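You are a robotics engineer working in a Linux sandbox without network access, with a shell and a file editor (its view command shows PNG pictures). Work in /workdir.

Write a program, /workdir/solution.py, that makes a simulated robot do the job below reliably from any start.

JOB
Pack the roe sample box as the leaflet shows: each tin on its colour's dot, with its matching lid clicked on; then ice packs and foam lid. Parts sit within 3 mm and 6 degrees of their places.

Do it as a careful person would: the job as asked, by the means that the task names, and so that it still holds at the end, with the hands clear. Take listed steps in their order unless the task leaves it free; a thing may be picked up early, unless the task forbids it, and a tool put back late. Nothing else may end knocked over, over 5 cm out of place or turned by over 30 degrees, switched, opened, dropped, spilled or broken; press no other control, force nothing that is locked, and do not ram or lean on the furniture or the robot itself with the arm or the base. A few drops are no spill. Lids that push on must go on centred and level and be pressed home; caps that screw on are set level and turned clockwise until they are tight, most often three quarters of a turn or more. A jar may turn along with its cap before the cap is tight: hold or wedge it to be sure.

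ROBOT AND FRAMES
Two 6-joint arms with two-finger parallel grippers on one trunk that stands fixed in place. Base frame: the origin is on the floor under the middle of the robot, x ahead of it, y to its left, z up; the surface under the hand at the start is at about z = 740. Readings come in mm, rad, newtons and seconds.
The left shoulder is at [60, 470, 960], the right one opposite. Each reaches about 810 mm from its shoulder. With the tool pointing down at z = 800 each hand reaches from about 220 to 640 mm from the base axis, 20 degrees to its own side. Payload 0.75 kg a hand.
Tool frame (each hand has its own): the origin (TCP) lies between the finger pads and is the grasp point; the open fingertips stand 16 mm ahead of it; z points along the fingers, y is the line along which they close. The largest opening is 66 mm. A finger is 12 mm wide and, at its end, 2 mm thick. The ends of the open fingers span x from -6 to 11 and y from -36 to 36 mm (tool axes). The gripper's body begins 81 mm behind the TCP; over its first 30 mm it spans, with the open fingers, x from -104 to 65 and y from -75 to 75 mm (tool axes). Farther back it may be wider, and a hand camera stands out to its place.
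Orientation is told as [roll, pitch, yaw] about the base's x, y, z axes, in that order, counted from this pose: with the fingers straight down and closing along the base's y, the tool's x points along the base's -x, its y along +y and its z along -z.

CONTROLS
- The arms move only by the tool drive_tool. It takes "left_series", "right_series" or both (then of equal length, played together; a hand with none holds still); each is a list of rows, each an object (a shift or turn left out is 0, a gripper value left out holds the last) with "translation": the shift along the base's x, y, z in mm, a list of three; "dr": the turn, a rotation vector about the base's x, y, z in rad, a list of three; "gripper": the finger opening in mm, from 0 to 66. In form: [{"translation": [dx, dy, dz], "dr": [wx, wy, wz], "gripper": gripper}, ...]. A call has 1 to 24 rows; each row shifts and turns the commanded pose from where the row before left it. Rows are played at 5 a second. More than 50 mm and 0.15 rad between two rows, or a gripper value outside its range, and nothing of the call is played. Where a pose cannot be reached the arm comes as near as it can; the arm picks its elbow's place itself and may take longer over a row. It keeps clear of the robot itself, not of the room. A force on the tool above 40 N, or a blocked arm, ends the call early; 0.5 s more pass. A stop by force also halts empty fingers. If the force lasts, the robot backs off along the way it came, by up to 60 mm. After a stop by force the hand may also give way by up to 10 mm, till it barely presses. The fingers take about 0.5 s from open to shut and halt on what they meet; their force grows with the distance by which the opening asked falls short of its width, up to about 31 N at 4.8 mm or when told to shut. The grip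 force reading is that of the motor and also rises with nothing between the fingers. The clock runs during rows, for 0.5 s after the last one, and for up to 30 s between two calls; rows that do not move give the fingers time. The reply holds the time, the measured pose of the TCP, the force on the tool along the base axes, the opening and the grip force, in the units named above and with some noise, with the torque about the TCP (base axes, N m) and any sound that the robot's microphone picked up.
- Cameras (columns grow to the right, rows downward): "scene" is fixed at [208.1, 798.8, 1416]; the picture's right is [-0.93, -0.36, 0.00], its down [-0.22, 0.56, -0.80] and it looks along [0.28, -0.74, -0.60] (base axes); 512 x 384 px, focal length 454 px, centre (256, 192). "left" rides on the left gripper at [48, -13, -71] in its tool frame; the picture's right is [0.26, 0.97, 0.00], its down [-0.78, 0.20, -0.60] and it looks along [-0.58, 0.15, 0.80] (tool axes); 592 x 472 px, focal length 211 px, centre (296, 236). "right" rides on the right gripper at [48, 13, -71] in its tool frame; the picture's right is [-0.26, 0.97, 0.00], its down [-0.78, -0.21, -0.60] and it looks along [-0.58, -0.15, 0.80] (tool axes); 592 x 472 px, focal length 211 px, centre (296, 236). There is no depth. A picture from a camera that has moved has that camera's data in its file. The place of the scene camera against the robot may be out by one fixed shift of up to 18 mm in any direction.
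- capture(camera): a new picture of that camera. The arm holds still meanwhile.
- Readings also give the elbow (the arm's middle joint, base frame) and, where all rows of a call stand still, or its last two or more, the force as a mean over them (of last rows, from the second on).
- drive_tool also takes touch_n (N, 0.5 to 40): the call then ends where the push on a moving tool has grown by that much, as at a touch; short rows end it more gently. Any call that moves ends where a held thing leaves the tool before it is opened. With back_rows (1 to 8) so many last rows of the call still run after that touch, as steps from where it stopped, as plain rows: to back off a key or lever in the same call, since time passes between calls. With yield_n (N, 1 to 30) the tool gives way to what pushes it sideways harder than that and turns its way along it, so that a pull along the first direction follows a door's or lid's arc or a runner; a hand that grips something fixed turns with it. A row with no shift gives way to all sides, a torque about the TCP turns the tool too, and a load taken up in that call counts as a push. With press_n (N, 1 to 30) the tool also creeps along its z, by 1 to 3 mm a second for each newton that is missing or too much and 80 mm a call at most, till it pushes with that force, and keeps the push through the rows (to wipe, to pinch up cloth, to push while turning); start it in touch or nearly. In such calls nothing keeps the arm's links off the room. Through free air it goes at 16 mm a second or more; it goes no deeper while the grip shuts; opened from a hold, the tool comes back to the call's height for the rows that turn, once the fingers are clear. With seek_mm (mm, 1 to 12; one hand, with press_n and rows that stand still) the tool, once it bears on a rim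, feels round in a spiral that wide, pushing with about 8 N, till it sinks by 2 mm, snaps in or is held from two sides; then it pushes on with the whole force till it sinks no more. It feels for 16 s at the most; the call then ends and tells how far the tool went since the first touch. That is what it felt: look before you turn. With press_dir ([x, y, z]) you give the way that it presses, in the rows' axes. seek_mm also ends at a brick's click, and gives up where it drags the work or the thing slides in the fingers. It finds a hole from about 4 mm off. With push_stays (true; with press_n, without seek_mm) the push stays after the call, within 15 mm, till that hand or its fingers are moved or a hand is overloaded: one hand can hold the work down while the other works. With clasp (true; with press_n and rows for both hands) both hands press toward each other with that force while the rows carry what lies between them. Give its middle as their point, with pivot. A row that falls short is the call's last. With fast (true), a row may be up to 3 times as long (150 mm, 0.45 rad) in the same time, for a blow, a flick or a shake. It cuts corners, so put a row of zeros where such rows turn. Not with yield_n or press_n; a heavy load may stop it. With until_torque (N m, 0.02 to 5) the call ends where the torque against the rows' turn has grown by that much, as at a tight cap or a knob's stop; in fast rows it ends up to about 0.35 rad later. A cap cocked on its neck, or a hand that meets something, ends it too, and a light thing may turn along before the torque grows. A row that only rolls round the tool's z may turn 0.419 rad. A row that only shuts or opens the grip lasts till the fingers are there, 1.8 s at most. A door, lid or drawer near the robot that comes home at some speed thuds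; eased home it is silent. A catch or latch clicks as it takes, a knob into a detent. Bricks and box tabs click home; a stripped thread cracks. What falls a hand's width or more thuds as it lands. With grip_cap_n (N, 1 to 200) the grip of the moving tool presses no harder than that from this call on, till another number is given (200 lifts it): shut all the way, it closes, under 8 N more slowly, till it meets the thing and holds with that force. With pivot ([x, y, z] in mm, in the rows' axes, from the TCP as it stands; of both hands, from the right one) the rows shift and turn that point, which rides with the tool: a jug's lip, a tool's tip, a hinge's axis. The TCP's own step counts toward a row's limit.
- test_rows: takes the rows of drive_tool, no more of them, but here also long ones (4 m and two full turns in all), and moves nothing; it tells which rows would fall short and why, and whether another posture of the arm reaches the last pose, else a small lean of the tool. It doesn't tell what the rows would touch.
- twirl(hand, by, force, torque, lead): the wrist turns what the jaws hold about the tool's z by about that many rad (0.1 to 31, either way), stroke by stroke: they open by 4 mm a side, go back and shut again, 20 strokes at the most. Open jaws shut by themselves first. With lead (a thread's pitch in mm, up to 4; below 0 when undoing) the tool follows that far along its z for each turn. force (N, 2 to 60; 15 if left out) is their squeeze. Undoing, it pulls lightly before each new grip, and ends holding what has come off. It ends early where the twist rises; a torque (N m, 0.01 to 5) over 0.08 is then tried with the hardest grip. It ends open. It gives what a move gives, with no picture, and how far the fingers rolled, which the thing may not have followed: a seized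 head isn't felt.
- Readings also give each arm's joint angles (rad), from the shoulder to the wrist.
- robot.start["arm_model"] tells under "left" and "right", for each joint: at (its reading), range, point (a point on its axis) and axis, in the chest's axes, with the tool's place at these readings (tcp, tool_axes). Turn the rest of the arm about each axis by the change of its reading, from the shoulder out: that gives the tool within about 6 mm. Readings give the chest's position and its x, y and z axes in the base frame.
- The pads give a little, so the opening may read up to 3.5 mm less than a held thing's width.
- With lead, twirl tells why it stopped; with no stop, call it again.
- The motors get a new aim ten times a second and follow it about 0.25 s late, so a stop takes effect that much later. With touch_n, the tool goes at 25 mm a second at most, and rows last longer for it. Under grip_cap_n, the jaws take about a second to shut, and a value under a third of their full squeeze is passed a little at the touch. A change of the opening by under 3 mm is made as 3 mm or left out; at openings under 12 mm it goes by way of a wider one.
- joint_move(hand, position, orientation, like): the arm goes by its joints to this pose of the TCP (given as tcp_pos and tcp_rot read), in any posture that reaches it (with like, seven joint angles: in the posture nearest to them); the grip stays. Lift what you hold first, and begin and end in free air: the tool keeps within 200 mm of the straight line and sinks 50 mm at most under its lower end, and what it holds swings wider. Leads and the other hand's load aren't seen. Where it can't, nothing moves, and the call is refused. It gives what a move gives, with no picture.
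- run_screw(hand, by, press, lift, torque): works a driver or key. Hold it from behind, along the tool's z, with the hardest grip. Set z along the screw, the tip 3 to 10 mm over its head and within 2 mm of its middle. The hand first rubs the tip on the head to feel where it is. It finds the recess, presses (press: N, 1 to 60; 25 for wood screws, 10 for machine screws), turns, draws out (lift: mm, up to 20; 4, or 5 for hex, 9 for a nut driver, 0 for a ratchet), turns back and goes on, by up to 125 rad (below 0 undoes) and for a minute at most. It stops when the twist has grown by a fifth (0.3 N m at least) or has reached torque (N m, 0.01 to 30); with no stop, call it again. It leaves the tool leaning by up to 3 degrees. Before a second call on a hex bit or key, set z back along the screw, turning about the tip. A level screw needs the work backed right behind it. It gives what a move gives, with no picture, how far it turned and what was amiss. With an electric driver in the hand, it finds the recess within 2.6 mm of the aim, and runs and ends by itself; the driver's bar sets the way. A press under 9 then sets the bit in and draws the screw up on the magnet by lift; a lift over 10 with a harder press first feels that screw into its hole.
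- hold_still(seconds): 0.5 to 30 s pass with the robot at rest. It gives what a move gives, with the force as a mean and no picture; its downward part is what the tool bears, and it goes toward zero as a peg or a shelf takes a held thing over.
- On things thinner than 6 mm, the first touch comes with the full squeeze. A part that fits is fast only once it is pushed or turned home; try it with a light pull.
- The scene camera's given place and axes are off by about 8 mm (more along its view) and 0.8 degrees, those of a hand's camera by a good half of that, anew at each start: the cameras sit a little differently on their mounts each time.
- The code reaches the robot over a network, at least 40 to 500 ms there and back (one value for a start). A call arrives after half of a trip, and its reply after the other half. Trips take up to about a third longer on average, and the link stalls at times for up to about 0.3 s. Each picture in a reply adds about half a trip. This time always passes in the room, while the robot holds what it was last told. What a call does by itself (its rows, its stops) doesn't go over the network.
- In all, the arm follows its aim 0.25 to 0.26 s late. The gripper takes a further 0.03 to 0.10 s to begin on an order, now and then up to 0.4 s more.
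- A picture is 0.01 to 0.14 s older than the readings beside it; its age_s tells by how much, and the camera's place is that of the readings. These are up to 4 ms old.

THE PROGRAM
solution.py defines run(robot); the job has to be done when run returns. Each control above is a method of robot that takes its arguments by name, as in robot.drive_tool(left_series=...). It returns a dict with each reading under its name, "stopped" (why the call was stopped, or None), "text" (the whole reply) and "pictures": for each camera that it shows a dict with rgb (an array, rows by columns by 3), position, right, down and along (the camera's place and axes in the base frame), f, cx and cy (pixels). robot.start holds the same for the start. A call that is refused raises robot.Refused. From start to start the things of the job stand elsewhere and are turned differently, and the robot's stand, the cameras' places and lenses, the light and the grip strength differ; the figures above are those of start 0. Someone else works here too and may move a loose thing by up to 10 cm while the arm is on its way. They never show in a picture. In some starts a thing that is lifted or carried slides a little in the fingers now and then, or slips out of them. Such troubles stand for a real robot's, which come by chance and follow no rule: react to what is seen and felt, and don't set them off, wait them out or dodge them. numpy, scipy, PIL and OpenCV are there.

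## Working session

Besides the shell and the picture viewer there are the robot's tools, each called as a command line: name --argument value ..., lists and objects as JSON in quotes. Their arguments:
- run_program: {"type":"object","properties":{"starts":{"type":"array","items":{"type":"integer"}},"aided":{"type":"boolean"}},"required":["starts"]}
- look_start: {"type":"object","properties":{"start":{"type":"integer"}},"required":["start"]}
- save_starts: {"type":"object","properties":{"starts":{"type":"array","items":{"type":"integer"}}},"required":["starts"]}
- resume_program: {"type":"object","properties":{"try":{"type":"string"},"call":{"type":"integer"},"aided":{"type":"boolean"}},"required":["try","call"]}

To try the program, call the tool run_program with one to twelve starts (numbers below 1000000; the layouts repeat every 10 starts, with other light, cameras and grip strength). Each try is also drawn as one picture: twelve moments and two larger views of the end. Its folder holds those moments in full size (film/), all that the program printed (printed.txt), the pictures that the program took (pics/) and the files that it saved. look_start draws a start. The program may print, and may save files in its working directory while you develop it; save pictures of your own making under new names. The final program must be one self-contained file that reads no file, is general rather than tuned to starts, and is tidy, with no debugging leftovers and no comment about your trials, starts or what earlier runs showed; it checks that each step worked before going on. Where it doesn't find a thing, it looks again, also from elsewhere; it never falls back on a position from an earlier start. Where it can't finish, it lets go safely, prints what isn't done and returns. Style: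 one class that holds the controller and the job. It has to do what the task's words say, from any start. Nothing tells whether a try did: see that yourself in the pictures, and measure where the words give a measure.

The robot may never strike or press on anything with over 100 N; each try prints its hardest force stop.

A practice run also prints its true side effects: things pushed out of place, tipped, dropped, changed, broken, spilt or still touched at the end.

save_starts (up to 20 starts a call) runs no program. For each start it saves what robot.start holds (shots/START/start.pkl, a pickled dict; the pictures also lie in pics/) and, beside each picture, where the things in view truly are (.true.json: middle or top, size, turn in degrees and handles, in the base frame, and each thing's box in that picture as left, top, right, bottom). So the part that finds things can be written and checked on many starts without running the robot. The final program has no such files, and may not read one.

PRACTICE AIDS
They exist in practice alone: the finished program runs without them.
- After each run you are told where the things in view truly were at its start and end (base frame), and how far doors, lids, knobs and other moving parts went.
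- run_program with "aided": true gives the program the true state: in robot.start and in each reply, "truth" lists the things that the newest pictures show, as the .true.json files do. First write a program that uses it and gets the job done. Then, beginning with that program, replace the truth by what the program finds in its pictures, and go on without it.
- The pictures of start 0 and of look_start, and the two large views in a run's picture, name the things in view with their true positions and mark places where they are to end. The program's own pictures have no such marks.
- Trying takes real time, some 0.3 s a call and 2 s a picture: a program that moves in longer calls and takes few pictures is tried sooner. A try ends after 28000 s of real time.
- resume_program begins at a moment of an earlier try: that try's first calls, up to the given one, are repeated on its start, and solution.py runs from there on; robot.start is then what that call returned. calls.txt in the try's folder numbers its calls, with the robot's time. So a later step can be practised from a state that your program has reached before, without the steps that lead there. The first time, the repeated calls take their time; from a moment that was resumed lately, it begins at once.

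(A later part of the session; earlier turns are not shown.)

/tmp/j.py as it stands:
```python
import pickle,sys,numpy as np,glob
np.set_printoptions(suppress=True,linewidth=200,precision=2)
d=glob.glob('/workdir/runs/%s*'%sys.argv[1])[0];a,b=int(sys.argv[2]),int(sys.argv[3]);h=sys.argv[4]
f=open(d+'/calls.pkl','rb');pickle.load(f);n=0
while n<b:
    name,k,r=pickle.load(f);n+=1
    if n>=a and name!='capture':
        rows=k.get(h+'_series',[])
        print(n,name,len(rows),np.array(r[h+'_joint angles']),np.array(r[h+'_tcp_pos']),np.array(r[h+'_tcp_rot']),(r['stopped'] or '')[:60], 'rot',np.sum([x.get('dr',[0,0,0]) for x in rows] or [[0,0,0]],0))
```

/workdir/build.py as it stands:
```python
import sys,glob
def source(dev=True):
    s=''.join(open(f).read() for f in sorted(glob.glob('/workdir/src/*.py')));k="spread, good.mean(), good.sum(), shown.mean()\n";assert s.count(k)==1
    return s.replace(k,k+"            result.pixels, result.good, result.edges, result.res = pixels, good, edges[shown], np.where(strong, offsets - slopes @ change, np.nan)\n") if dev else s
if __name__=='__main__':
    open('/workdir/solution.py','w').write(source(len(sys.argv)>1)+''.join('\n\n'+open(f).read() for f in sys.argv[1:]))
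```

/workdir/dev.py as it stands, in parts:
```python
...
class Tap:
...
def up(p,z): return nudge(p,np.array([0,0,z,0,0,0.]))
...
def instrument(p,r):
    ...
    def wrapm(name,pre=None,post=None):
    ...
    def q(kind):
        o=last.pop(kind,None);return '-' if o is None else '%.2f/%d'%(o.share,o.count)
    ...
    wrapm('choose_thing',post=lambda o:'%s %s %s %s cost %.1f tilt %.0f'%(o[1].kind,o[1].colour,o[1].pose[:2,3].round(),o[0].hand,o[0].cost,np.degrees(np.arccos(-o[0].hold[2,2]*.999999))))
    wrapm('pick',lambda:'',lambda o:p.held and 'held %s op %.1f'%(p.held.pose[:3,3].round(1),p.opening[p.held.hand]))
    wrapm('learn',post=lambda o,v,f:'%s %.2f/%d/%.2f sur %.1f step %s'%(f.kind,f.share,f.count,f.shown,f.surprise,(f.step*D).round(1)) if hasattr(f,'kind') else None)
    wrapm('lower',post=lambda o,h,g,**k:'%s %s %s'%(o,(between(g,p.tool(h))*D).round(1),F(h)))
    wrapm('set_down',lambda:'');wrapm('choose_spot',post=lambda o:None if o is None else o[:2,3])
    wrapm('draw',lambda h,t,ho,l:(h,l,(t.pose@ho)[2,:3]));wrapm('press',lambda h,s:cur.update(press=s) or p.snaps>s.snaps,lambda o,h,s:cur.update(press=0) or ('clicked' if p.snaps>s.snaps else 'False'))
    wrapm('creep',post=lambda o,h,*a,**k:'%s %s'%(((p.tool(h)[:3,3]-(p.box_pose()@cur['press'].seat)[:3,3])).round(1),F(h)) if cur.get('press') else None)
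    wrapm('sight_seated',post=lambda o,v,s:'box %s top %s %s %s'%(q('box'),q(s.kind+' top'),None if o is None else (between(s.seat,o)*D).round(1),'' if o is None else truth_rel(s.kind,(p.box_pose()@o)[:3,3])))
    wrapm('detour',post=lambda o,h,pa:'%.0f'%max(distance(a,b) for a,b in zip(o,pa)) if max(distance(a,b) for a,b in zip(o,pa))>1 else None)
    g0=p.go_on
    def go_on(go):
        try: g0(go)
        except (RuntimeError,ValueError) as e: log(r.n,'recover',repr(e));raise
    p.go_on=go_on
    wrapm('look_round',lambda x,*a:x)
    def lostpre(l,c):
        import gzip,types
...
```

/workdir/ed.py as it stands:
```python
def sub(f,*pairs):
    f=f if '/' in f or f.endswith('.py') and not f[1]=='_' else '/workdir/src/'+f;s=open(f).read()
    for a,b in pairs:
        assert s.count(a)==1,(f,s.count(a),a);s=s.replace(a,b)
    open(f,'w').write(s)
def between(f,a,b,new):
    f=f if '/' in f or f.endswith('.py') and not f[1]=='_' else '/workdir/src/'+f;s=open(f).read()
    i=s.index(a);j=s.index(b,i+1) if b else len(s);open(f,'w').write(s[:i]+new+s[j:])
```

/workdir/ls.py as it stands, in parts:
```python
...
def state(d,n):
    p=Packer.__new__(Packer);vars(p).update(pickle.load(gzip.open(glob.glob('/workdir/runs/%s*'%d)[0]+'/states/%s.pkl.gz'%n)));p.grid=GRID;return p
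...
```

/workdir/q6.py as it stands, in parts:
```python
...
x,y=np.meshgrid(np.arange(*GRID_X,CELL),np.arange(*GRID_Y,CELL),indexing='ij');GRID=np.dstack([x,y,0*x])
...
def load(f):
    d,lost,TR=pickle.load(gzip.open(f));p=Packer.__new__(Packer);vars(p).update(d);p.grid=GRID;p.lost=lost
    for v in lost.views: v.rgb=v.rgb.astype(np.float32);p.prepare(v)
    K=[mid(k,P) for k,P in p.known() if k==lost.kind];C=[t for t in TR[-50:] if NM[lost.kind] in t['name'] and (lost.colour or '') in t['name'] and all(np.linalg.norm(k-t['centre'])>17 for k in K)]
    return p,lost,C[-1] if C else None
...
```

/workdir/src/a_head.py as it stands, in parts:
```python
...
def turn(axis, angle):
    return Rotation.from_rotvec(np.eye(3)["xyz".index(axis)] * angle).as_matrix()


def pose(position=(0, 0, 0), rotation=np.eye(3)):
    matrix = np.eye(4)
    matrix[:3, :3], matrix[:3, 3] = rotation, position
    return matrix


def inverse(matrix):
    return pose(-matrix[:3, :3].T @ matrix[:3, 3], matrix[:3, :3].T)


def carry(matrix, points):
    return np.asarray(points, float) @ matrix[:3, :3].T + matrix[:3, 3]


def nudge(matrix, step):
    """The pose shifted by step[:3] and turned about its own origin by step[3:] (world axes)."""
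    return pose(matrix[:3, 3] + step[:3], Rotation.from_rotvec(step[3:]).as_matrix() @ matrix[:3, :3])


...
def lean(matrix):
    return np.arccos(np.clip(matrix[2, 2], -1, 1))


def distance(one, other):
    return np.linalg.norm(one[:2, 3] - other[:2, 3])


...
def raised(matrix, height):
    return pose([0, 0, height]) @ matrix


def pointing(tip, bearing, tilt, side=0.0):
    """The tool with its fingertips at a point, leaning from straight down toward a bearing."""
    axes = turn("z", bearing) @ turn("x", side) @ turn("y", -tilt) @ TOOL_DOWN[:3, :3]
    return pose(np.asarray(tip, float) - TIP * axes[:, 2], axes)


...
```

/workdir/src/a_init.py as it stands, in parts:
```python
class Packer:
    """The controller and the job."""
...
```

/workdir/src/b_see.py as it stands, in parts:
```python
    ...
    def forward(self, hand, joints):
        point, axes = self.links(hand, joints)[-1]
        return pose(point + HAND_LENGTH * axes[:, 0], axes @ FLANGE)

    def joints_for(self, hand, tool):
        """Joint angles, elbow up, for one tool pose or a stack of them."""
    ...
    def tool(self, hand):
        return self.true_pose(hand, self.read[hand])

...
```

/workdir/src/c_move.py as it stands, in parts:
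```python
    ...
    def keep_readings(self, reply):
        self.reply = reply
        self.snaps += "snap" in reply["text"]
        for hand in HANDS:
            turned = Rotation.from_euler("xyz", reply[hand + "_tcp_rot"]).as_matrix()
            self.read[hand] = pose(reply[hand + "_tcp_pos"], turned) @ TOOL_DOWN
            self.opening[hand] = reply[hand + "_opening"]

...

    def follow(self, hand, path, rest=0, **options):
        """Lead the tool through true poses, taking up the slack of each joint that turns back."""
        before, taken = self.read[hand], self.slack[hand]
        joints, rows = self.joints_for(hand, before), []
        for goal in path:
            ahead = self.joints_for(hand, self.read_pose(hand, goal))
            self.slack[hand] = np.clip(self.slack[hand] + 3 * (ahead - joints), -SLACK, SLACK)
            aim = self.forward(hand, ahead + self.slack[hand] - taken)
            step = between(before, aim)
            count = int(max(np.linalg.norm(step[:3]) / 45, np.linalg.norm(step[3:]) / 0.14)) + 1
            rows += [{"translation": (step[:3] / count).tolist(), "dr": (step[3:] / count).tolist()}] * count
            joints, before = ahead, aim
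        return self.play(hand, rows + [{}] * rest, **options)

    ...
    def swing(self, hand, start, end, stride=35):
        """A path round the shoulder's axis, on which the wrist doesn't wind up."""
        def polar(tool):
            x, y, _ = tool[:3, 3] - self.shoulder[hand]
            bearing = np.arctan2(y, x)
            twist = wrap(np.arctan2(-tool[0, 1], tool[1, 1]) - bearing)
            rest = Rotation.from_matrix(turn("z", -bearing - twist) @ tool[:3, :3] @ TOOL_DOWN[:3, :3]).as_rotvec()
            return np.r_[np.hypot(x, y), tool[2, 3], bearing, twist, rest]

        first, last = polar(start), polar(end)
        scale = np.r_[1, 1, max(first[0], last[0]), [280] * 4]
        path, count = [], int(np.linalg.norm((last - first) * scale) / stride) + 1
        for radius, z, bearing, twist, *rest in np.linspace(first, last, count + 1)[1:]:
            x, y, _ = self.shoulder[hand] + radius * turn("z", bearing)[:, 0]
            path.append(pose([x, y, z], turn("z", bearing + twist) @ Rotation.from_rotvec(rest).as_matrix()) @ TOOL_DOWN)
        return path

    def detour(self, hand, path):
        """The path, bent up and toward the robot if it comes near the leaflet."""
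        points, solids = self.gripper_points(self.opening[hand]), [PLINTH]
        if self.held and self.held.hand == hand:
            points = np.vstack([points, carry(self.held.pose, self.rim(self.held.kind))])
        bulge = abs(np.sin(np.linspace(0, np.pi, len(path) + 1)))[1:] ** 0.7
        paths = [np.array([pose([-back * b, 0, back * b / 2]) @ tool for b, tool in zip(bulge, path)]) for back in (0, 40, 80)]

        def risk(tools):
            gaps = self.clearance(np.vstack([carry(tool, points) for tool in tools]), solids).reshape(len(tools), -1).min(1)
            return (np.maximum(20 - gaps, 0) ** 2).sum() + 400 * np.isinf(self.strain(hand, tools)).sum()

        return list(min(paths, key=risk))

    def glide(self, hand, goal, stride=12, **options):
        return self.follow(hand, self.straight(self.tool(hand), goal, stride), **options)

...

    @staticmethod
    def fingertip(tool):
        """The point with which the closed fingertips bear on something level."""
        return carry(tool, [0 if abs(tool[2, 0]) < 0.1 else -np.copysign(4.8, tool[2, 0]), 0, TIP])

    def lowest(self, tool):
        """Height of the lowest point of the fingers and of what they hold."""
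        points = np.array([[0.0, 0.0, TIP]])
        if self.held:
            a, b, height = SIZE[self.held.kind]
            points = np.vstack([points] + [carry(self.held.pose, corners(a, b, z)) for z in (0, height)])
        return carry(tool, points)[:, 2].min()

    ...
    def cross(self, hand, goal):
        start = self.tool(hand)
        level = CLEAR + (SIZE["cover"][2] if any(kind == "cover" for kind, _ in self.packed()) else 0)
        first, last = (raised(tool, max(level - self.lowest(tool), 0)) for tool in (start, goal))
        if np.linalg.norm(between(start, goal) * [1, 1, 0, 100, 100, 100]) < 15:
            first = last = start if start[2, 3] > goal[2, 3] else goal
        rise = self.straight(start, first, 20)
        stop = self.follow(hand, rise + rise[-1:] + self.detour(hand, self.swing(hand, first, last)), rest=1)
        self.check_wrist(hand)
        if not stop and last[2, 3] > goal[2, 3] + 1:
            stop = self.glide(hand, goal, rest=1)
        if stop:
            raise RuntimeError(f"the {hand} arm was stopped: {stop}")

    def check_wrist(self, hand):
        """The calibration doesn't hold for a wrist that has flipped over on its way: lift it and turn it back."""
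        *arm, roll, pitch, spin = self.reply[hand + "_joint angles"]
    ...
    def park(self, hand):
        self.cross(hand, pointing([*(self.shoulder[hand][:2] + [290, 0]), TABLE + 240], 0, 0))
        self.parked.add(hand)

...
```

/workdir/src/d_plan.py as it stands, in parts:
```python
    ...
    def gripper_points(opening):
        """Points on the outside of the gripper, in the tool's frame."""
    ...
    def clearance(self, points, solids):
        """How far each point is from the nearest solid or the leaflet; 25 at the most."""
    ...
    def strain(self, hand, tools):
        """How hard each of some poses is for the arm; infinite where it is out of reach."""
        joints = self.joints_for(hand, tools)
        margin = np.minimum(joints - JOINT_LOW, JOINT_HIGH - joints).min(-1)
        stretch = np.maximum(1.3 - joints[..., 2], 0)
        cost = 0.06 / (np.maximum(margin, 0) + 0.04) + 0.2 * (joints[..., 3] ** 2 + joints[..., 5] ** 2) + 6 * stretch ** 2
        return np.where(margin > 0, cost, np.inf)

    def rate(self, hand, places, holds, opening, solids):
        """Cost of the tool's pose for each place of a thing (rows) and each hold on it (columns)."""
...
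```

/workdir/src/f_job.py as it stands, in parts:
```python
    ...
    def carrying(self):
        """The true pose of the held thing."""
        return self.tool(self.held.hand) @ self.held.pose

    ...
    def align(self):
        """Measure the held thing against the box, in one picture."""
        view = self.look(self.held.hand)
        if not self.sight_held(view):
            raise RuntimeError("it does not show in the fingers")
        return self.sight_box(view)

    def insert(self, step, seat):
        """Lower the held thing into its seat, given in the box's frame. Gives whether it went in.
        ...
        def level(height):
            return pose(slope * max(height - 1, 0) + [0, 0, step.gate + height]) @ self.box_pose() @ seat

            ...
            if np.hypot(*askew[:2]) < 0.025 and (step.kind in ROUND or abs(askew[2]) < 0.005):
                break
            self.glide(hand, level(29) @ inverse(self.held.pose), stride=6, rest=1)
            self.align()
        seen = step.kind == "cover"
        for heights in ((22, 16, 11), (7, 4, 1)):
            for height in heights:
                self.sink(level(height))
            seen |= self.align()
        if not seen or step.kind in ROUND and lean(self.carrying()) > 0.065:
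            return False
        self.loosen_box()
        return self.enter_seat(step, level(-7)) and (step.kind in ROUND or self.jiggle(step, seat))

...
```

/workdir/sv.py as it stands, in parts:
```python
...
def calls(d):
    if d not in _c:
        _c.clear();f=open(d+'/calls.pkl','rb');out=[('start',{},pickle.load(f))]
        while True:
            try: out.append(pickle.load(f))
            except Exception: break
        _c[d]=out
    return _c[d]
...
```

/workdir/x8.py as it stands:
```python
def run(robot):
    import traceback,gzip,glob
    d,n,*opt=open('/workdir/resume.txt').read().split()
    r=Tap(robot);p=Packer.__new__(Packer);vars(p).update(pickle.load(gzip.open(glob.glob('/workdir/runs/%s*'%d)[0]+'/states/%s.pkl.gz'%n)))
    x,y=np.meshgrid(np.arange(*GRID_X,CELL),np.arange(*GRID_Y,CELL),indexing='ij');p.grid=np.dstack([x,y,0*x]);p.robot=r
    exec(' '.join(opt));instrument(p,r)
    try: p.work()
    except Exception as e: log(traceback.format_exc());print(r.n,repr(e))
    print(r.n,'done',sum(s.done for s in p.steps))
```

```bash
cd /workdir && cat > /tmp/e.py <<'EOF'
from ed import sub,between
between('c_move.py','    def check_wrist(self, hand):','    def park(self, hand):','''    def check_wrist(self, hand):
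        """The calibration doesn't hold for a wrist that has flipped over on its way: lift it, and turn it back by the joints."""
        joints = np.delete(self.reply[hand + "_joint angles"], 2)
        waist, _, _, roll, pitch, spin = joints
        if pitch < 0.08:
            bent = np.copysign(0.6, pitch)
            for wrist in ((roll, bent, spin), (0, bent, 0), (0, 1.2, 0)):
                goal = np.r_[waist, 0.1, 1.5, wrist]
                path = [self.forward(hand, between_them) for between_them in np.linspace(joints, goal, 23)]
                steps = [between(*pair) for pair in zip(path, path[1:])]
                self.play(hand, [{"translation": step[:3].tolist(), "dr": step[3:].tolist()} for step in steps] + [{}])
                joints = np.delete(self.reply[hand + "_joint angles"], 2)
            raise RuntimeError("the wrist flipped over")

''')
EOF
PYTHONPATH=/workdir:$PYTHONPATH python3 /tmp/e.py; sed -n '/def check_wrist/,/def park/p' src/c_move.py | tail -5
cat > x13.py <<'EOF'
def run(robot):
    p=Packer.__new__(Packer);p.robot=robot;s=pickle.load(open('/workdir/runs/044_start75/calls.pkl','rb'))
    p.shoulder={hand: np.add(s["chest position"], s["arm_model"][hand]["point"][1]) for hand in HANDS}
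    p.read,p.opening,p.snaps,p.held={}, {},0,None;p.slack={};p.keep_readings(robot.start)
    pl=p.play
    def play(h,rows,**k):
        o=pl(h,rows,**k);print(np.array(p.reply[h+'_joint angles']),p.reply[h+'_tcp_pos'],p.opening[h],o);return o
    p.play=play
    print(robot.start['right_joint angles'])
    try: p.check_wrist('right')
    except RuntimeError as e: print(e)
EOF
python3 build.py dev.py x13.py
cat > /tmp/m.py <<'EOF'
import sys,glob,pickle,numpy as np
sys.path.insert(0,'/workdir');import build
exec(build.source(False))
np.set_printoptions(suppress=True,linewidth=200,precision=2)
for d in sorted(sum([glob.glob('/workdir/runs/%s_*'%a) for a in sys.argv[1:]],[])):
    f=open(d+'/calls.pkl','rb');s=pickle.load(f);p=Packer.__new__(Packer)
    p.shoulder={hand: np.add(s["chest position"], s["arm_model"][hand]["point"][1]) for hand in HANDS}
    p.read,p.opening,p.snaps={}, {},0;p.keep_readings(s);n=0;out=[]
    while True:
        try: name,k,r=pickle.load(f)
        except EOFError: break
        n+=1
        if name!='drive_tool': continue
        h='left' if 'left_series' in k else 'right';P=[p.read[h]]
        for row in k[h+'_series']: P.append(nudge(P[-1],np.r_[row.get('translation',[0,0,0]),row.get('dr',[0,0,0])]))
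        p.keep_readings(r);q=p.joints_for(h,np.array(P));e=between(P[-1],p.read[h])
        if q[:,4].min()<0.17 or np.linalg.norm(e[3:])>0.12 or abs(q[:,3]).max()>2.2: out.append('%d(p%.2f r%.1f err%.0f/%.2f)'%(n,q[:,4].min(),abs(q[:,3]).max(),np.linalg.norm(e[:3]),np.linalg.norm(e[3:])))
    print(d[-11:],' '.join(out[:12]))
EOF
OMP_NUM_THREADS=1 python3 /tmp/m.py 044 031
```

```text
                self.play(hand, [{"translation": step[:3].tolist(), "dr": step[3:].tolist()} for step in steps] + [{}])
                joints = np.delete(self.reply[hand + "_joint angles"], 2)
            raise RuntimeError("the wrist flipped over")

    def park(self, hand):
031_start62 190(p0.62 r0.1 err373/1.05) 232(p0.66 r0.1 err155/0.47) 509(p0.23 r0.7 err67/0.12)
031_start63 309(p0.51 r0.8 err66/0.19)
031_start64 
031_start65 451(p0.14 r0.6 err22/0.04) 452(p0.13 r0.6 err43/0.09)
031_start66 
031_start67 
031_start68 252(p0.71 r0.6 err437/1.57)
031_start69 
031_start70 
031_start71 
044_start72 500(p0.27 r0.5 err64/0.12)
044_start73 
044_start74 
044_start75 458(p0.15 r0.6 err23/0.04) 459(p0.15 r0.6 err47/0.09) 488(p0.03 r1.3 err34/1.11) 490(p0.02 r2.1 err8/0.42) 491(p0.01 r1.4 err13/0.07) 505(p0.03 r1.4 err80/0.63) 506(p0.02 r1.3 err13/0.03) 507(p0.14 r1.1 err104/0.60) 508(p0.13 r0.1 err12/0.02) 509(p0.24 r1.1 err157/0.61) 511(p0.36 r1.1 err222/0.61) 513(p0.47 r1.1 err299/0.62)
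044_start76 406(p0.29 r0.6 err68/0.12)
044_start77 471(p0.30 r0.1 err61/0.12)
044_start78 
044_start79 
044_start80 593(p0.10 r2.9 err67/0.75) 594(p0.09 r3.0 err14/0.11) 595(p0.09 r3.1 err88/0.85) 597(p0.09 r3.1 err91/0.63) 598(p0.09 r3.0 err33/0.22) 599(p0.09 r3.1 err27/0.05) 600(p0.27 r2.8 err31/0.00) 601(p0.26 r2.8 err4/0.01) 602(p0.26 r2.8 err0/0.01) 603(p0.16 r2.7 err5/0.01) 604(p0.12 r2.4 err12/0.02)
044_start81 350(p0.91 r0.0 err172/0.73)
```

resume_program --try "044_start75" --call 506

```text
start 75: the program ran to its end; ended at 855 s after 3 calls; force stops 0; side effects: rb lid1 is still touched; picture: runs/046_start75/film.png
truly, at the start (base frame, mm): orange roe tin middle [554.0, 190.0, 757.0], turned -128.0 degrees; orange roe tin middle [552.0, 105.0, 757.0], turned 6.0 degrees; black roe tin middle [715.0, 213.0, 757.0], turned 118.0 degrees; black roe tin middle [633.0, 108.0, 757.0], turned -57.0 degrees; yellow roe tin middle [638.0, 297.0, 757.0], turned -99.0 degrees; yellow roe tin middle [553.0, 304.0, 757.0], turned -24.0 degrees; small ice pack middle [318.0, -94.0, 760.0], turned -83.0 degrees; small ice pack middle [397.0, -162.0, 760.0], turned 93.0 degrees; foam box lid middle [510.0, -538.0, 762.0], turned 159.0 degrees; orange tin lid middle [338.0, 179.0, 746.0], turned 107.0 degrees; orange tin lid middle [458.0, 73.0, 746.0], turned -51.0 degrees; black tin lid middle [446.0, 325.0, 746.0], turned 176.0 degrees; black tin lid middle [333.0, 31.0, 746.0], turned -32.0 degrees; yellow tin lid middle [355.0, 309.0, 746.0], turned -107.0 degrees; yellow tin lid middle [443.0, 161.0, 746.0], turned -14.0 degrees; foam sample box middle [545.0, -150.0, 771.0], turned -90.0 degrees
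truly, at the end (base frame, mm): orange roe tin middle [509.0, -80.0, 771.0], turned -127.0 degrees; orange roe tin middle [580.0, -80.0, 771.0], turned -53.0 degrees; black roe tin middle [581.0, -149.0, 771.0], turned 119.0 degrees; black roe tin middle [510.0, -151.0, 771.0], turned -70.0 degrees; yellow roe tin middle [512.0, -220.0, 771.0], turned -113.0 degrees; yellow roe tin middle [582.0, -219.0, 771.0], turned -52.0 degrees; small ice pack middle [318.0, -94.0, 760.0], turned -83.0 degrees; small ice pack middle [397.0, -162.0, 760.0], turned 93.0 degrees; foam box lid middle [510.0, -538.0, 762.0], turned 159.0 degrees; orange tin lid middle [580.0, -80.0, 784.0], turned 79.0 degrees; orange tin lid middle [358.0, -133.0, 1038.0], turned -24.0 degrees; black tin lid middle [446.0, 325.0, 746.0], turned 176.0 degrees; black tin lid middle [510.0, -151.0, 784.0], turned -62.0 degrees; yellow tin lid middle [355.0, 309.0, 746.0], turned -107.0 degrees; yellow tin lid middle [443.0, 161.0, 746.0], turned -14.0 degrees; foam sample box middle [545.0, -150.0, 771.0], turned -89.0 degrees
[0.859, 0.604, 0.0, 1.47, -2.939, -0.134, 2.812]
[ 0.86  0.13  0.    1.44 -2.95 -0.63  2.82] [406.2, -29.8, 1136.8] 51.5 None
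[ 0.86  0.12  0.    1.45  0.01 -0.59 -0.01] [425.3, -43.8, 1362.9] 51.5 None
[ 0.86  0.09  0.    1.52 -0.01  1.19  0.  ] [356.6, -129.4, 1055.0] 51.5 None
the wrist flipped over
```

```bash
cd /workdir && python3 /tmp/j.py 044_start80 588 606 left; awk '$1>=581 && $1<=604' runs/044_start80/log.txt | cut -c1-150; python3 /tmp/j.py 044_start72 496 503 left;  awk '$1>=496 && $1<=503' runs/044_start72/log.txt | cut -c1-150
```

```text
588 drive_tool 5 [ 1.    0.54  0.    2.11 -1.22  0.86  2.45] [374.3 241.9 782. ] [ 0.02 -0.8   0.43]  rot [-0.01  0.    0.01]
590 drive_tool 2 [ 1.    0.57  0.    2.1  -1.23  0.85  2.48] [374.7 241.7 772.6] [ 0.03 -0.8   0.43]  rot [0 0 0]
591 drive_tool 2 [ 1.    0.61  0.    2.1  -1.26  0.84  2.52] [374.3 241.9 761.7] [ 0.03 -0.8   0.43]  rot [0 0 0]
592 drive_tool 2 [ 1.    0.61  0.    2.1  -1.26  0.84  2.52] [375.  241.2 761.5] [ 0.02 -0.8   0.43]  rot [0 0 0]
593 drive_tool 24 [ 1.01  0.16  0.    2.32 -3.    0.09  2.98] [288.6 108.3 865.5] [ 0.03 -0.75 -1.03]  rot [ 0.08  0.01 -2.21]
594 drive_tool 3 [ 1.01  0.16  0.    2.32 -3.05  0.09  2.98] [288.4 107.9 865.4] [ 0.07 -0.75 -1.1 ]  rot [ 0.    0.   -0.14]
595 drive_tool 23 [ 1.01  0.16  0.    2.32 -3.05  0.09  2.98] [288.5 108.  865.5] [ 0.07 -0.75 -1.1 ]  rot [ 0.01  0.01 -0.85]
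597 drive_tool 24 [ 1.01  0.16  0.    2.32 -3.05  0.09  2.98] [288.7 107.7 865.7] [ 0.07 -0.75 -1.1 ]  rot [ 0.01  0.01 -0.63]
598 drive_tool 10 [ 1.01  0.16  0.    2.31 -3.07  0.09  2.99] [288.3 107.4 864.2] [ 0.09 -0.75 -1.13]  rot [ 0.    0.01 -0.23]
599 drive_tool 23 [ 1.14  0.52  0.    2.12 -2.76  0.27  2.83] [276.7  42.6 779.6] [ 0.04 -0.75 -1.06]  rot [0 0 0]
600 drive_tool 6 [ 1.14  0.52  0.    2.12 -2.76  0.27  2.83] [276.8  42.3 779.7] [ 0.04 -0.75 -1.06]  rot [0 0 0]
601 drive_tool 1 [ 1.14  0.53  0.    2.12 -2.75  0.26  2.82] [277.   42.8 779.3] [ 0.05 -0.74 -1.06]  rot [0 0 0]
602 drive_tool 2 [ 1.14  0.52  0.    2.12 -2.73  0.26  2.8 ] [277.2  42.9 779.3] [ 0.05 -0.74 -1.06]  rot [0 0 0]
603 drive_tool 7 [ 1.14  0.4   0.    2.13 -2.43  0.15  2.49] [276.5  43.3 821.7] [ 0.05 -0.74 -1.07]  rot [-0.   -0.01 -0.  ]
604 drive_tool 22 [ 0.04 -0.19  0.    1.97 -0.07  1.35 -0.01] [ 358.2  471.  1003.3] [ 0.07 -0.01 -0.07]  rot [0.38 0.6  1.02]
605 drive_tool 0 [ 0.04 -0.19  0.    1.97 -0.07  1.35 -0.01] [ 359.1  471.1 1004.1] [ 0.07 -0.01 -0.07]  rot [0 0 0]
606 drive_tool 0 [ 0.04 -0.19  0.    1.97 -0.07  1.35 -0.01] [ 359.3  471.1 1004.2] [ 0.07 -0.01 -0.06]  rot [0 0 0]
581   press clicked
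581 pick 
581   choose_thing lid black [380. 260.] left cost 10.1 tilt 45
581 approach left hold 45 op 66 cost 10.1
585   learn lid 0.95/127/0.89 sur 0.7 step [ 0.8 -1.2 -0.5 -0.2  0.1  0.4]
587   learn lid 0.81/121/1.00 sur 0.6 step [ 0.2 -0.2 -0.1 -0.2  0.2  0.3]
589   learn lid 0.81/121/1.00 sur 0.3 step [-0.5  0.   0.1 -0.1  0.1  0.5]
591   lower True [ 0.6  0.5  1.3 -0.1 -0.2 -0.2] F[-5.  6.  6.] op66.0  
592   pick held [ 5.1  0.  19.5] op 51.5
592 set_down 
592   choose_spot [290.  20.]
592   detour 40
599   sink [ 6.2 19.8 18.4  1.3  0.5 51. ] F[-2.  9.  5.] op50.8  
600   sink [ 6.3 19.4 23.5  1.2  0.5 51. ] F[-3.  7.  6.] op50.8  
603 pick 
603   choose_thing lid black [297.  40.] right cost 2.1 tilt 20
603 approach right hold 20 op 66 cost 2.1
603   detour 40
496 drive_tool 6 [ 0.76  0.96  0.    1.   -0.3   0.5   0.49] [575.3  19.7 814.1] [-0.04 -0.7  -0.47]  rot [ 0.  0. -0.]
497 drive_tool 5 [ 0.76  0.95  0.    1.05 -0.36  0.42  0.55] [576.   18.8 812.6] [-0.06 -0.75 -0.47]  rot [0 0 0]
498 drive_tool 4 [ 0.76  0.93  0.    1.11 -0.45  0.34  0.64] [574.1  19.8 812.5] [-0.07 -0.79 -0.45]  rot [0 0 0]
499 drive_tool 4 [ 0.76  0.92  0.    1.16 -0.55  0.27  0.74] [571.9  20.7 810.8] [-0.09 -0.82 -0.45]  rot [0 0 0]
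500 drive_tool 12 [ 0.76  0.97  0.    1.   -0.31  0.5   0.49] [575.4  18.4 813.4] [-0.04 -0.71 -0.47]  rot [0 0 0]
501 drive_tool 6 [ 0.76  0.92  0.    0.99 -0.25  0.58  0.43] [572.1  21.5 837.8] [-0.04 -0.68 -0.48]  rot [-0.01 -0.   -0.  ]
502 drive_tool 19 [-0.14  0.73  0.    1.34  0.96  0.97 -1.66] [633.3 413.3 859.2] [-0.08 -0.81 -0.95]  rot [-0.06 -0.06 -0.51]
503 drive_tool 4 [-0.13  0.77  0.    1.35  0.95  0.92 -1.72] [633.6 414.9 834.2] [-0.02 -0.78 -1.01]  rot [ 0.05 -0.01 -0.01]
497   creep [-2.7  1.2 28.3] F[ 8. -9. 12.] op0.0  
498   creep [-4.1  2.2 28.2] F[ 11. -12.  17.] op0.0  
499   play F[ 10. -12.  24.] op0.0  heard: snap
499   creep [-5.9  3.1 26.5] F[ 10. -12.  24.] op0.0  heard: snap
500   creep [-3.7  0.9 29.3] F[-15.  14.   4.] op0.0  
501   press clicked
501 pick 
501   choose_thing lid black [637. 409.] left cost 7.7 tilt 45
501 approach left hold 45 op 66 cost 7.7
```

```bash
cd /workdir && cat > /tmp/e.py <<'EOF'
from ed import sub,between
between('c_move.py','    def detour(self, hand, path):','    def glide(self, hand, goal','''    def bend(self, hand, start, end, level):
        """A path by the joints, on which the wrist can't flip over. It is lifted where it would dip below a level."""
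        first, last = self.joints_for(hand, start), self.joints_for(hand, end)
        path = [self.forward(hand, joints) for joints in np.linspace(first, last, int(abs(last - first).max() / 0.08) + 2)[1:]]
        return [raised(tool, max(level - self.lowest(tool), 0)) for tool in path[:-1]] + [end]

    def route(self, hand, start, end, level):
        """The swing between two poses if the wrist can follow it; bent up and toward the robot if it comes near the leaflet."""
        points, ways = self.gripper_points(self.opening[hand]), []
        if self.held and self.held.hand == hand:
            points = np.vstack([points, carry(self.held.pose, self.rim(self.held.kind))])
        for path, cost in ((self.swing(hand, start, end), 0), (self.bend(hand, start, end, level), 500)):
            bulge = abs(np.sin(np.linspace(0, np.pi, len(path) + 1)))[1:] ** 0.7
            for back in (0, 40, 80):
                tools = np.array([pose([-back * b, 0, back * b / 2]) @ tool for b, tool in zip(bulge, path)])
                gaps = self.clearance(np.vstack([carry(tool, points) for tool in tools]), [PLINTH]).reshape(len(tools), -1).min(1)
                ways.append((cost + (np.maximum(20 - gaps, 0) ** 2).sum() + 400 * np.isinf(self.strain(hand, tools)).sum(), tools))
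        return list(min(ways, key=lambda way: way[0])[1])

''')
sub('c_move.py',("self.detour(hand, self.swing(hand, first, last))","self.route(hand, first, last, level)"),
("""        if stop:
            raise RuntimeError(f"the {hand} arm was stopped: {stop}")
""","""        if stop:
            raise RuntimeError(f"the {hand} arm was stopped: {stop}")
        if np.linalg.norm(between(self.tool(hand), goal) * [1, 1, 1, 150, 150, 150]) > 45:
            raise RuntimeError(f"the {hand} arm did not get there")
"""),
("if pitch < 0.08:","if pitch < 0.08 or abs(roll) > 2.4:"),
("""self.forward(hand, between_them) for between_them in np.linspace(joints, goal, 23)]""","""self.forward(hand, angles) for angles in np.linspace(joints, goal, 24)]"""),
('''A path round the shoulder's axis, on which the wrist doesn't wind up.''','''A path round the shoulder's axis, on which the held thing stays level.'''))
sub('f_job.py',("""            seen |= self.align()
        if not seen""","""            seen |= self.align()
            if distance(self.carrying(), level(heights[-1])) > 12:
                return False
        if not seen"""))
s=open('/workdir/dev.py').read()
import re
a=s.index("    wrapm('detour'");b=s.index('\n',a)
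s=s[:a]+"    wrapm('route',post=lambda o,h,a,b,l:'bend' if len(o)!=len(p.swing(h,a,b)) else None if max(distance(x,y) for x,y in zip(o,p.swing(h,a,b)))<1 else 'bulge')\n    wrapm('cross',post=lambda o,h,g:'miss %s'%(between(p.tool(h),g)*D).round(0) if np.linalg.norm(between(p.tool(h),g)*[1,1,1,150,150,150])>22 else None)"+s[b:]
open('/workdir/dev.py','w').write(s)
EOF
PYTHONPATH=/workdir:$PYTHONPATH python3 /tmp/e.py; sed -n '/def cross/,/def park/p' src/c_move.py; cat st.py ls.py
```

```text
    def cross(self, hand, goal):
        start = self.tool(hand)
        level = CLEAR + (SIZE["cover"][2] if any(kind == "cover" for kind, _ in self.packed()) else 0)
        first, last = (raised(tool, max(level - self.lowest(tool), 0)) for tool in (start, goal))
        if np.linalg.norm(between(start, goal) * [1, 1, 0, 100, 100, 100]) < 15:
            first = last = start if start[2, 3] > goal[2, 3] else goal
        rise = self.straight(start, first, 20)
        stop = self.follow(hand, rise + rise[-1:] + self.route(hand, first, last, level), rest=1)
        self.check_wrist(hand)
        if not stop and last[2, 3] > goal[2, 3] + 1:
            stop = self.glide(hand, goal, rest=1)
        if stop:
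            raise RuntimeError(f"the {hand} arm was stopped: {stop}")
        if np.linalg.norm(between(self.tool(hand), goal) * [1, 1, 1, 150, 150, 150]) > 45:
            raise RuntimeError(f"the {hand} arm did not get there")

    def check_wrist(self, hand):
        """The calibration doesn't hold for a wrist that has flipped over on its way: lift it, and turn it back by the joints."""
        joints = np.delete(self.reply[hand + "_joint angles"], 2)
        waist, _, _, roll, pitch, spin = joints
        if pitch < 0.08 or abs(roll) > 2.4:
            bent = np.copysign(0.6, pitch)
            for wrist in ((roll, bent, spin), (0, bent, 0), (0, 1.2, 0)):
                goal = np.r_[waist, 0.1, 1.5, wrist]
                path = [self.forward(hand, angles) for angles in np.linspace(joints, goal, 24)]
                steps = [between(*pair) for pair in zip(path, path[1:])]
                self.play(hand, [{"translation": step[:3].tolist(), "dr": step[3:].tolist()} for step in steps] + [{}])
                joints = np.delete(self.reply[hand + "_joint angles"], 2)
            raise RuntimeError("the wrist flipped over")

    def park(self, hand):
# st.py RUN: replay a recorded run, pickling the state at the start of each go
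import sys,os,pickle,glob,types,cv2,gzip
def main(d):
    D=glob.glob('/workdir/runs/%s*'%d)[0];src=sorted(glob.glob('/workdir/keep/src_%s/*.py'%d[:3]));G={}
    exec(''.join(open(f).read() for f in src),G)
    class Replay:
        Refused=KeyError
        def __init__(s): s.f=open(D+'/calls.pkl','rb');s.start=pickle.load(s.f);s.n=0
        def __getattr__(s,name):
            def call(**k):
                n,kk,r=pickle.load(s.f);s.n+=1;assert n==name,(s.n,n,name)
                for p in r['pictures'].values(): p['rgb']=cv2.imdecode(p['rgb'],1)
                return r
            return call
    r=Replay();p=G['Packer'](r);g=p.go_on;os.makedirs(D+'/states',exist_ok=True)
    K='/workdir/keep/src_%s/'%d[:3]
    if os.path.exists(K+'slip.txt'):
        G['log']=lambda *a:None;exec(open(K+'slip.txt').read(),G);x=open(K+'x7.txt').read();exec(x[x.index('inject(p'):].split('\n')[0],G,{'p':p,'r':r})
    def go_on(go):
        if r.n: pickle.dump({k:v for k,v in vars(p).items() if k not in('robot','grid') and not isinstance(v,types.FunctionType)},gzip.open(D+'/states/%d.pkl.gz'%r.n,'wb',1))
        g(go)
    p.go_on=go_on
    try: p.work()
    except EOFError: pass
    except Exception as e: print(repr(e))
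    print(d,sorted(int(f.split('.')[0]) for f in os.listdir(D+'/states'))[-14:])
if __name__=='__main__':
    from multiprocessing import Pool
    Pool(2).map(main,sys.argv[1:],1)
from q6 import *
def state(d,n):
    p=Packer.__new__(Packer);vars(p).update(pickle.load(gzip.open(glob.glob('/workdir/runs/%s*'%d)[0]+'/states/%s.pkl.gz'%n)));p.grid=GRID;return p
def plan(p,name='v/a.png',extra=()):
    im=np.zeros(p.bare.shape+(3,),np.uint8);im[p.table]=(60,60,0);im[p.bare]=(110,110,20);im[p.leaflet>0]=np.c_[0*p.leaflet[p.leaflet>0],0*p.leaflet[p.leaflet>0],80+p.leaflet[p.leaflet>0]*.6]
    im[p.footprint('box',p.box_pose())]=200
    for k,P in p.known()+list(extra): im[p.footprint(k,P)]=(0,200,255)
    cv2.imwrite(name,cv2.resize(im[::-1,::-1],None,fx=1.6,fy=1.6))
```

```bash
cd /workdir && cat > /tmp/e.py <<'EOF'
from ed import sub,between
sub('c_move.py',("""            step = between(before, aim)
            count = int(max(np.linalg.norm(step[:3]) / 45, np.linalg.norm(step[3:]) / 0.14)) + 1
            rows += [{"translation": (step[:3] / count).tolist(), "dr": (step[3:] / count).tolist()}] * count
""","""            rows += self.rows(before, aim)
"""),
("""    def follow(self, hand, path""","""    @staticmethod
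    def rows(start, end):
        step = between(start, end)
        count = int(max(np.linalg.norm(step[:3]) / 45, np.linalg.norm(step[3:]) / 0.14)) + 1
        return [{"translation": (step[:3] / count).tolist(), "dr": (step[3:] / count).tolist()}] * count

    def follow(self, hand, path"""),
("""        joints = np.delete(self.reply[hand + "_joint angles"], 2)
        waist, _, _, roll, pitch, spin = joints
""","""        waist, *_, roll, pitch, spin = self.reply[hand + "_joint angles"]
"""),
("""                goal = np.r_[waist, 0.1, 1.5, wrist]
                path = [self.forward(hand, angles) for angles in np.linspace(joints, goal, 24)]
                steps = [between(*pair) for pair in zip(path, path[1:])]
                self.play(hand, [{"translation": step[:3].tolist(), "dr": step[3:].tolist()} for step in steps] + [{}])
                joints = np.delete(self.reply[hand + "_joint angles"], 2)
""","""                now = np.delete(self.reply[hand + "_joint angles"], 2)
                path = [self.forward(hand, joints) for joints in np.linspace(now, [waist, 0.1, 1.5, *wrist], 24)]
                self.play(hand, [row for pair in zip(path, path[1:]) for row in self.rows(*pair)] + [{}])
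"""))
EOF
PYTHONPATH=/workdir:$PYTHONPATH python3 /tmp/e.py; export OMP_NUM_THREADS=1; time python3 st.py 044_start75 044_start80; ls runs/044_start75/states runs/044_start80/states | tr '\n' ' '
```

```text
AssertionError((507, 'drive_tool', 'joint_move'))
044_start75 [345, 355, 366, 385, 386, 398, 415, 424, 435, 452, 460, 473, 487, 504]
044_start80 [651, 661, 675, 689, 706, 715, 727, 747, 748, 761, 780, 781, 799, 821]
runs/044_start75/states: 110.pkl.gz 127.pkl.gz 128.pkl.gz 139.pkl.gz 149.pkl.gz 160.pkl.gz 177.pkl.gz 178.pkl.gz 190.pkl.gz 199.pkl.gz 211.pkl.gz 228.pkl.gz 229.pkl.gz 240.pkl.gz 250.pkl.gz 264.pkl.gz 281.pkl.gz 282.pkl.gz 293.pkl.gz 303.pkl.gz 315.pkl.gz 332.pkl.gz 333.pkl.gz 345.pkl.gz 355.pkl.gz 366.pkl.gz 385.pkl.gz 386.pkl.gz 398.pkl.gz 415.pkl.gz 424.pkl.gz 435.pkl.gz 452.pkl.gz 460.pkl.gz 473.pkl.gz 487.pkl.gz 504.pkl.gz 77.pkl.gz 88.pkl.gz 98.pkl.gz  runs/044_start80/states: 105.pkl.gz 106.pkl.gz 117.pkl.gz 138.pkl.gz 159.pkl.gz 169.pkl.gz 181.pkl.gz 202.pkl.gz 220.pkl.gz 221.pkl.gz 232.pkl.gz 252.pkl.gz 253.pkl.gz 265.pkl.gz 275.pkl.gz 287.pkl.gz 306.pkl.gz 307.pkl.gz 319.pkl.gz 329.pkl.gz 342.pkl.gz 359.pkl.gz 360.pkl.gz 372.pkl.gz 382.pkl.gz 395.pkl.gz 412.pkl.gz 413.pkl.gz 429.pkl.gz 442.pkl.gz 459.pkl.gz 468.pkl.gz 480.pkl.gz 497.pkl.gz 506.pkl.gz 518.pkl.gz 536.pkl.gz 544.pkl.gz 556.pkl.gz 573.pkl.gz 581.pkl.gz 592.pkl.gz 603.pkl.gz 615.pkl.gz 632.pkl.gz 639.pkl.gz 651.pkl.gz 661.pkl.gz 675.pkl.gz 689.pkl.gz 706.pkl.gz 715.pkl.gz 727.pkl.gz 747.pkl.gz 748.pkl.gz 761.pkl.gz 77.pkl.gz 780.pkl.gz 781.pkl.gz 799.pkl.gz 821.pkl.gz 88.pkl.gz 
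real	1m50.584s
user	3m4.511s
sys	0m0.785s
```

```bash
cd /workdir && cat > /tmp/t.py <<'EOF'
from ls import *
p=state('044_start80',592);rng=np.random.default_rng(0);st=Counter();low=[];tilt=[];mp=[]
for trial in range(400):
    hand=HANDS[trial%2];p.held.hand=hand;t=np.radians(rng.choice([15,30,40,45,50]));hold=pointing([0,0,5],0,t);p.held.pose=inverse(hold)
    P=[]
    while len(P)<2:
        pl=pose([rng.uniform(260,650),rng.uniform(-350,450)*(1 if hand=='left' else -1),TABLE],turn('z',rng.uniform(-3.14,3.14)))
        if np.isfinite(p.rate(hand,pl[None],hold[None],66,[PLINTH])[0,0]): P.append(raised(pl@hold,92))
    sw=p.swing(hand,*P);o=p.route(hand,*P,CLEAR);q=p.joints_for(hand,np.array(o));bad=np.isinf(p.strain(hand,np.array(o))).sum();bs=np.isinf(p.strain(hand,np.array(sw))).sum()
    kind='bend' if len(o)!=len(sw) or abs(o[len(o)//2][:3,:3]-sw[len(o)//2][:3,:3]).max()>1e-6 else 'swing'
    st[kind,bs>0,bad>0]+=1;mp.append((q[:,4].min(),abs(q[:,3]).max(),abs(q[:,5]).max(),abs(np.diff(q,axis=0)).max() if len(q)>1 else 0))
    if kind=='bend': low.append(min(carry(x,p.gripper_points(53))[:,2].min() for x in o));tilt.append(max(lean(x@p.held.pose) for x in o))
print(st);mp=np.array(mp);print(np.sort(mp[:,0])[:8],np.sort(mp[:,1])[-5:],np.sort(mp[:,2])[-5:],np.sort(mp[:,3])[-8:]);print(np.percentile(low,[0,10,50]),np.degrees(np.percentile(tilt,[10,50,90,100])))
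EOF
OMP_NUM_THREADS=1 PYTHONPATH=/workdir:$PYTHONPATH python3 /tmp/t.py
```

```text
Counter({('swing', np.False_, np.False_): 291, ('bend', np.True_, np.False_): 101, ('swing', np.True_, np.False_): 6, ('swing', np.True_, np.True_): 2})
[0.2  0.21 0.23 0.23 0.23 0.23 0.24 0.24] [1.43 1.47 1.49 1.52 1.56] [2.62 2.62 2.63 2.63 2.64] [0.48 0.49 0.49 0.52 0.52 0.53 0.54 0.55]
[833.32 833.32 833.61] [29.57 49.61 76.45 88.73]
```

```bash
cd /workdir && cat > /tmp/t2.py <<'EOF'
from ls import *
p=state('044_start80',592);rng=np.random.default_rng(0);st=Counter()
for trial in range(600):
    hand=HANDS[trial%2];p.held.hand=hand;t=np.radians(rng.choice([15,30,40,45,50]));hold=pointing([0,0,5],0,t);p.held.pose=inverse(hold)
    P=[]
    while len(P)<2:
        pl=pose([rng.uniform(260,650),rng.uniform(-350,450)*(1 if hand=='left' else -1),TABLE],turn('z',rng.uniform(-3.14,3.14)))
        if np.isfinite(p.rate(hand,pl[None],hold[None],66,[PLINTH])[0,0]): P.append(raised(pl@hold,92))
    path=p.swing(hand,*P);bulge = abs(np.sin(np.linspace(0, np.pi, len(path) + 1)))[1:] ** 0.7
    for up in (0,50,100,150,200,260,None):
        if up is None: break
        T=np.array([raised(x,up*b) for x,b in zip(path,bulge)])
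        if np.isfinite(p.strain(hand,T)).all(): break
    st[round(np.degrees(t)),up]+=1
for k in sorted(st,key=str): print(k,st[k])
EOF
OMP_NUM_THREADS=1 PYTHONPATH=/workdir:$PYTHONPATH python3 /tmp/t2.py | tr '\n' ';'
```

```text
(15, 0) 110;(30, 0) 103;(30, 50) 7;(40, 0) 64;(40, 100) 35;(40, 50) 19;(45, 0) 78;(45, 100) 28;(45, 150) 18;(45, 50) 7;(50, 0) 69;(50, 100) 9;(50, 150) 32;(50, 200) 18;(50, 260) 1;(50, 50) 2;
```

```bash
cd /workdir && cat > /tmp/e.py <<'EOF'
from ed import sub,between
between('c_move.py','    def bend(self, hand, start, end, level):','    def glide(self, hand, goal','''    def detour(self, hand, path):
        """The path, bent toward the robot if it comes near the leaflet, and up if the wrist would straighten and flip over."""
        points = self.gripper_points(self.opening[hand])
        if self.held and self.held.hand == hand:
            points = np.vstack([points, carry(self.held.pose, self.rim(self.held.kind))])
        bulge, ways = abs(np.sin(np.linspace(0, np.pi, len(path) + 1)))[1:] ** 0.7, []
        for up, back in product((0, 60, 120, 180, 240), (0, 40, 80)):
            tools = np.array([pose([-back * b, 0, (up + back / 2) * b]) @ tool for b, tool in zip(bulge, path)])
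            gaps = self.clearance(np.vstack([carry(tool, points) for tool in tools]), [PLINTH]).reshape(len(tools), -1).min(1)
            risk = (np.maximum(20 - gaps, 0) ** 2).sum() + 400 * np.isinf(self.strain(hand, tools)).sum()
            risk += 4000 * np.maximum(0.33 - self.joints_for(hand, tools)[:, 4], 0).sum()
            ways.append((risk + 2 * up, tools))
            if risk == 0:
                break
        return list(min(ways, key=lambda way: way[0])[1])

''')
sub('c_move.py',("self.route(hand, first, last, level)","self.detour(hand, self.swing(hand, first, last))"))
s=open('/workdir/dev.py').read()
a=s.index("    wrapm('route'");b=s.index('\n',a)
s=s[:a]+"    wrapm('detour',post=lambda o,h,pa:'back %.0f up %.0f'%(max(distance(a,b) for a,b in zip(o,pa)),max(a[2,3]-b[2,3] for a,b in zip(o,pa))) if max(abs(a-b).max() for a,b in zip(o,pa))>1 else None)"+s[b:]
open('/workdir/dev.py','w').write(s)
EOF
PYTHONPATH=/workdir:$PYTHONPATH python3 /tmp/e.py
cat > /tmp/t.py <<'EOF'
from ls import *
p=state('044_start80',592);rng=np.random.default_rng(0);st=Counter();mp=[];t0=time.time()
for trial in range(400):
    hand=HANDS[trial%2];p.held.hand=hand;t=np.radians(rng.choice([15,30,40,45,50]));hold=pointing([0,0,5],0,t);p.held.pose=inverse(hold)
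    P=[]
    while len(P)<2:
        pl=pose([rng.uniform(260,650),rng.uniform(-350,450)*(1 if hand=='left' else -1),TABLE],turn('z',rng.uniform(-3.14,3.14)))
        if np.isfinite(p.rate(hand,pl[None],hold[None],66,[PLINTH])[0,0]): P.append(raised(pl@hold,92))
    sw=p.swing(hand,*P);o=p.detour(hand,sw);q=p.joints_for(hand,np.array([P[0]]+o));bad=np.isinf(p.strain(hand,np.array(o))).sum()
    st[int(round(max(a[2,3]-b[2,3] for a,b in zip(o,sw))/60)*60),int(bad)]+=1;mp.append((q[:,4].min(),abs(q[:,3]).max(),abs(q[:,5]).max(),abs(np.diff(q,axis=0)).max()))
print(sorted(st.items()),time.time()-t0);mp=np.array(mp);print(np.sort(mp[:,0])[:8],np.sort(mp[:,1])[-5:],np.sort(mp[:,2])[-5:],np.sort(mp[:,3])[-8:])
EOF
OMP_NUM_THREADS=1 PYTHONPATH=/workdir:$PYTHONPATH python3 /tmp/t.py; echo "044_start75 487" > resume.txt; python3 build.py dev.py x8.py
```

```text
[((0, 0), 274), ((60, 0), 27), ((120, 0), 48), ((180, 0), 42), ((240, 0), 9)] 2.3403611183166504
[0.27 0.28 0.31 0.31 0.31 0.31 0.32 0.32] [1.49 1.51 1.52 1.54 1.56] [2.62 2.63 2.63 2.64 2.64] [0.52 0.53 0.54 0.54 0.54 0.56 0.66 0.68]
```

resume_program --try "044_start75" --call 487

```text
start 75: the program ran to its end; ended at 1280 s after 310 calls; force stops 0; side effects: none; picture: runs/047_start75/film.png
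truly, at the start (base frame, mm): orange roe tin middle [554.0, 190.0, 757.0], turned -128.0 degrees; orange roe tin middle [552.0, 105.0, 757.0], turned 6.0 degrees; black roe tin middle [715.0, 213.0, 757.0], turned 118.0 degrees; black roe tin middle [633.0, 108.0, 757.0], turned -57.0 degrees; yellow roe tin middle [638.0, 297.0, 757.0], turned -99.0 degrees; yellow roe tin middle [553.0, 304.0, 757.0], turned -24.0 degrees; small ice pack middle [318.0, -94.0, 760.0], turned -83.0 degrees; small ice pack middle [397.0, -162.0, 760.0], turned 93.0 degrees; foam box lid middle [510.0, -538.0, 762.0], turned 159.0 degrees; orange tin lid middle [338.0, 179.0, 746.0], turned 107.0 degrees; orange tin lid middle [458.0, 73.0, 746.0], turned -51.0 degrees; black tin lid middle [446.0, 325.0, 746.0], turned 176.0 degrees; black tin lid middle [333.0, 31.0, 746.0], turned -32.0 degrees; yellow tin lid middle [355.0, 309.0, 746.0], turned -107.0 degrees; yellow tin lid middle [443.0, 161.0, 746.0], turned -14.0 degrees; foam sample box middle [545.0, -150.0, 771.0], turned -90.0 degrees
truly, at the end (base frame, mm): black roe tin middle [580.0, -150.0, 771.0], turned 119.0 degrees; yellow roe tin middle [581.0, -220.0, 771.0], turned -52.0 degrees; small ice pack middle [547.0, -272.0, 774.0], turned 180.0 degrees; small ice pack middle [544.0, -28.0, 774.0], turned 0.0 degrees; foam box lid middle [544.0, -151.0, 817.0], turned -90.0 degrees; orange tin lid middle [580.0, -80.0, 784.0], turned 79.0 degrees; orange tin lid middle [509.0, -80.0, 785.0], turned 38.0 degrees; black tin lid middle [580.0, -150.0, 784.0], turned 87.0 degrees; black tin lid middle [509.0, -151.0, 784.0], turned -62.0 degrees; yellow tin lid middle [581.0, -220.0, 784.0], turned -122.0 degrees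; yellow tin lid middle [510.0, -220.0, 784.0], turned -59.0 degrees; foam sample box middle [545.0, -150.0, 771.0], turned -90.0 degrees
310 done 15
```

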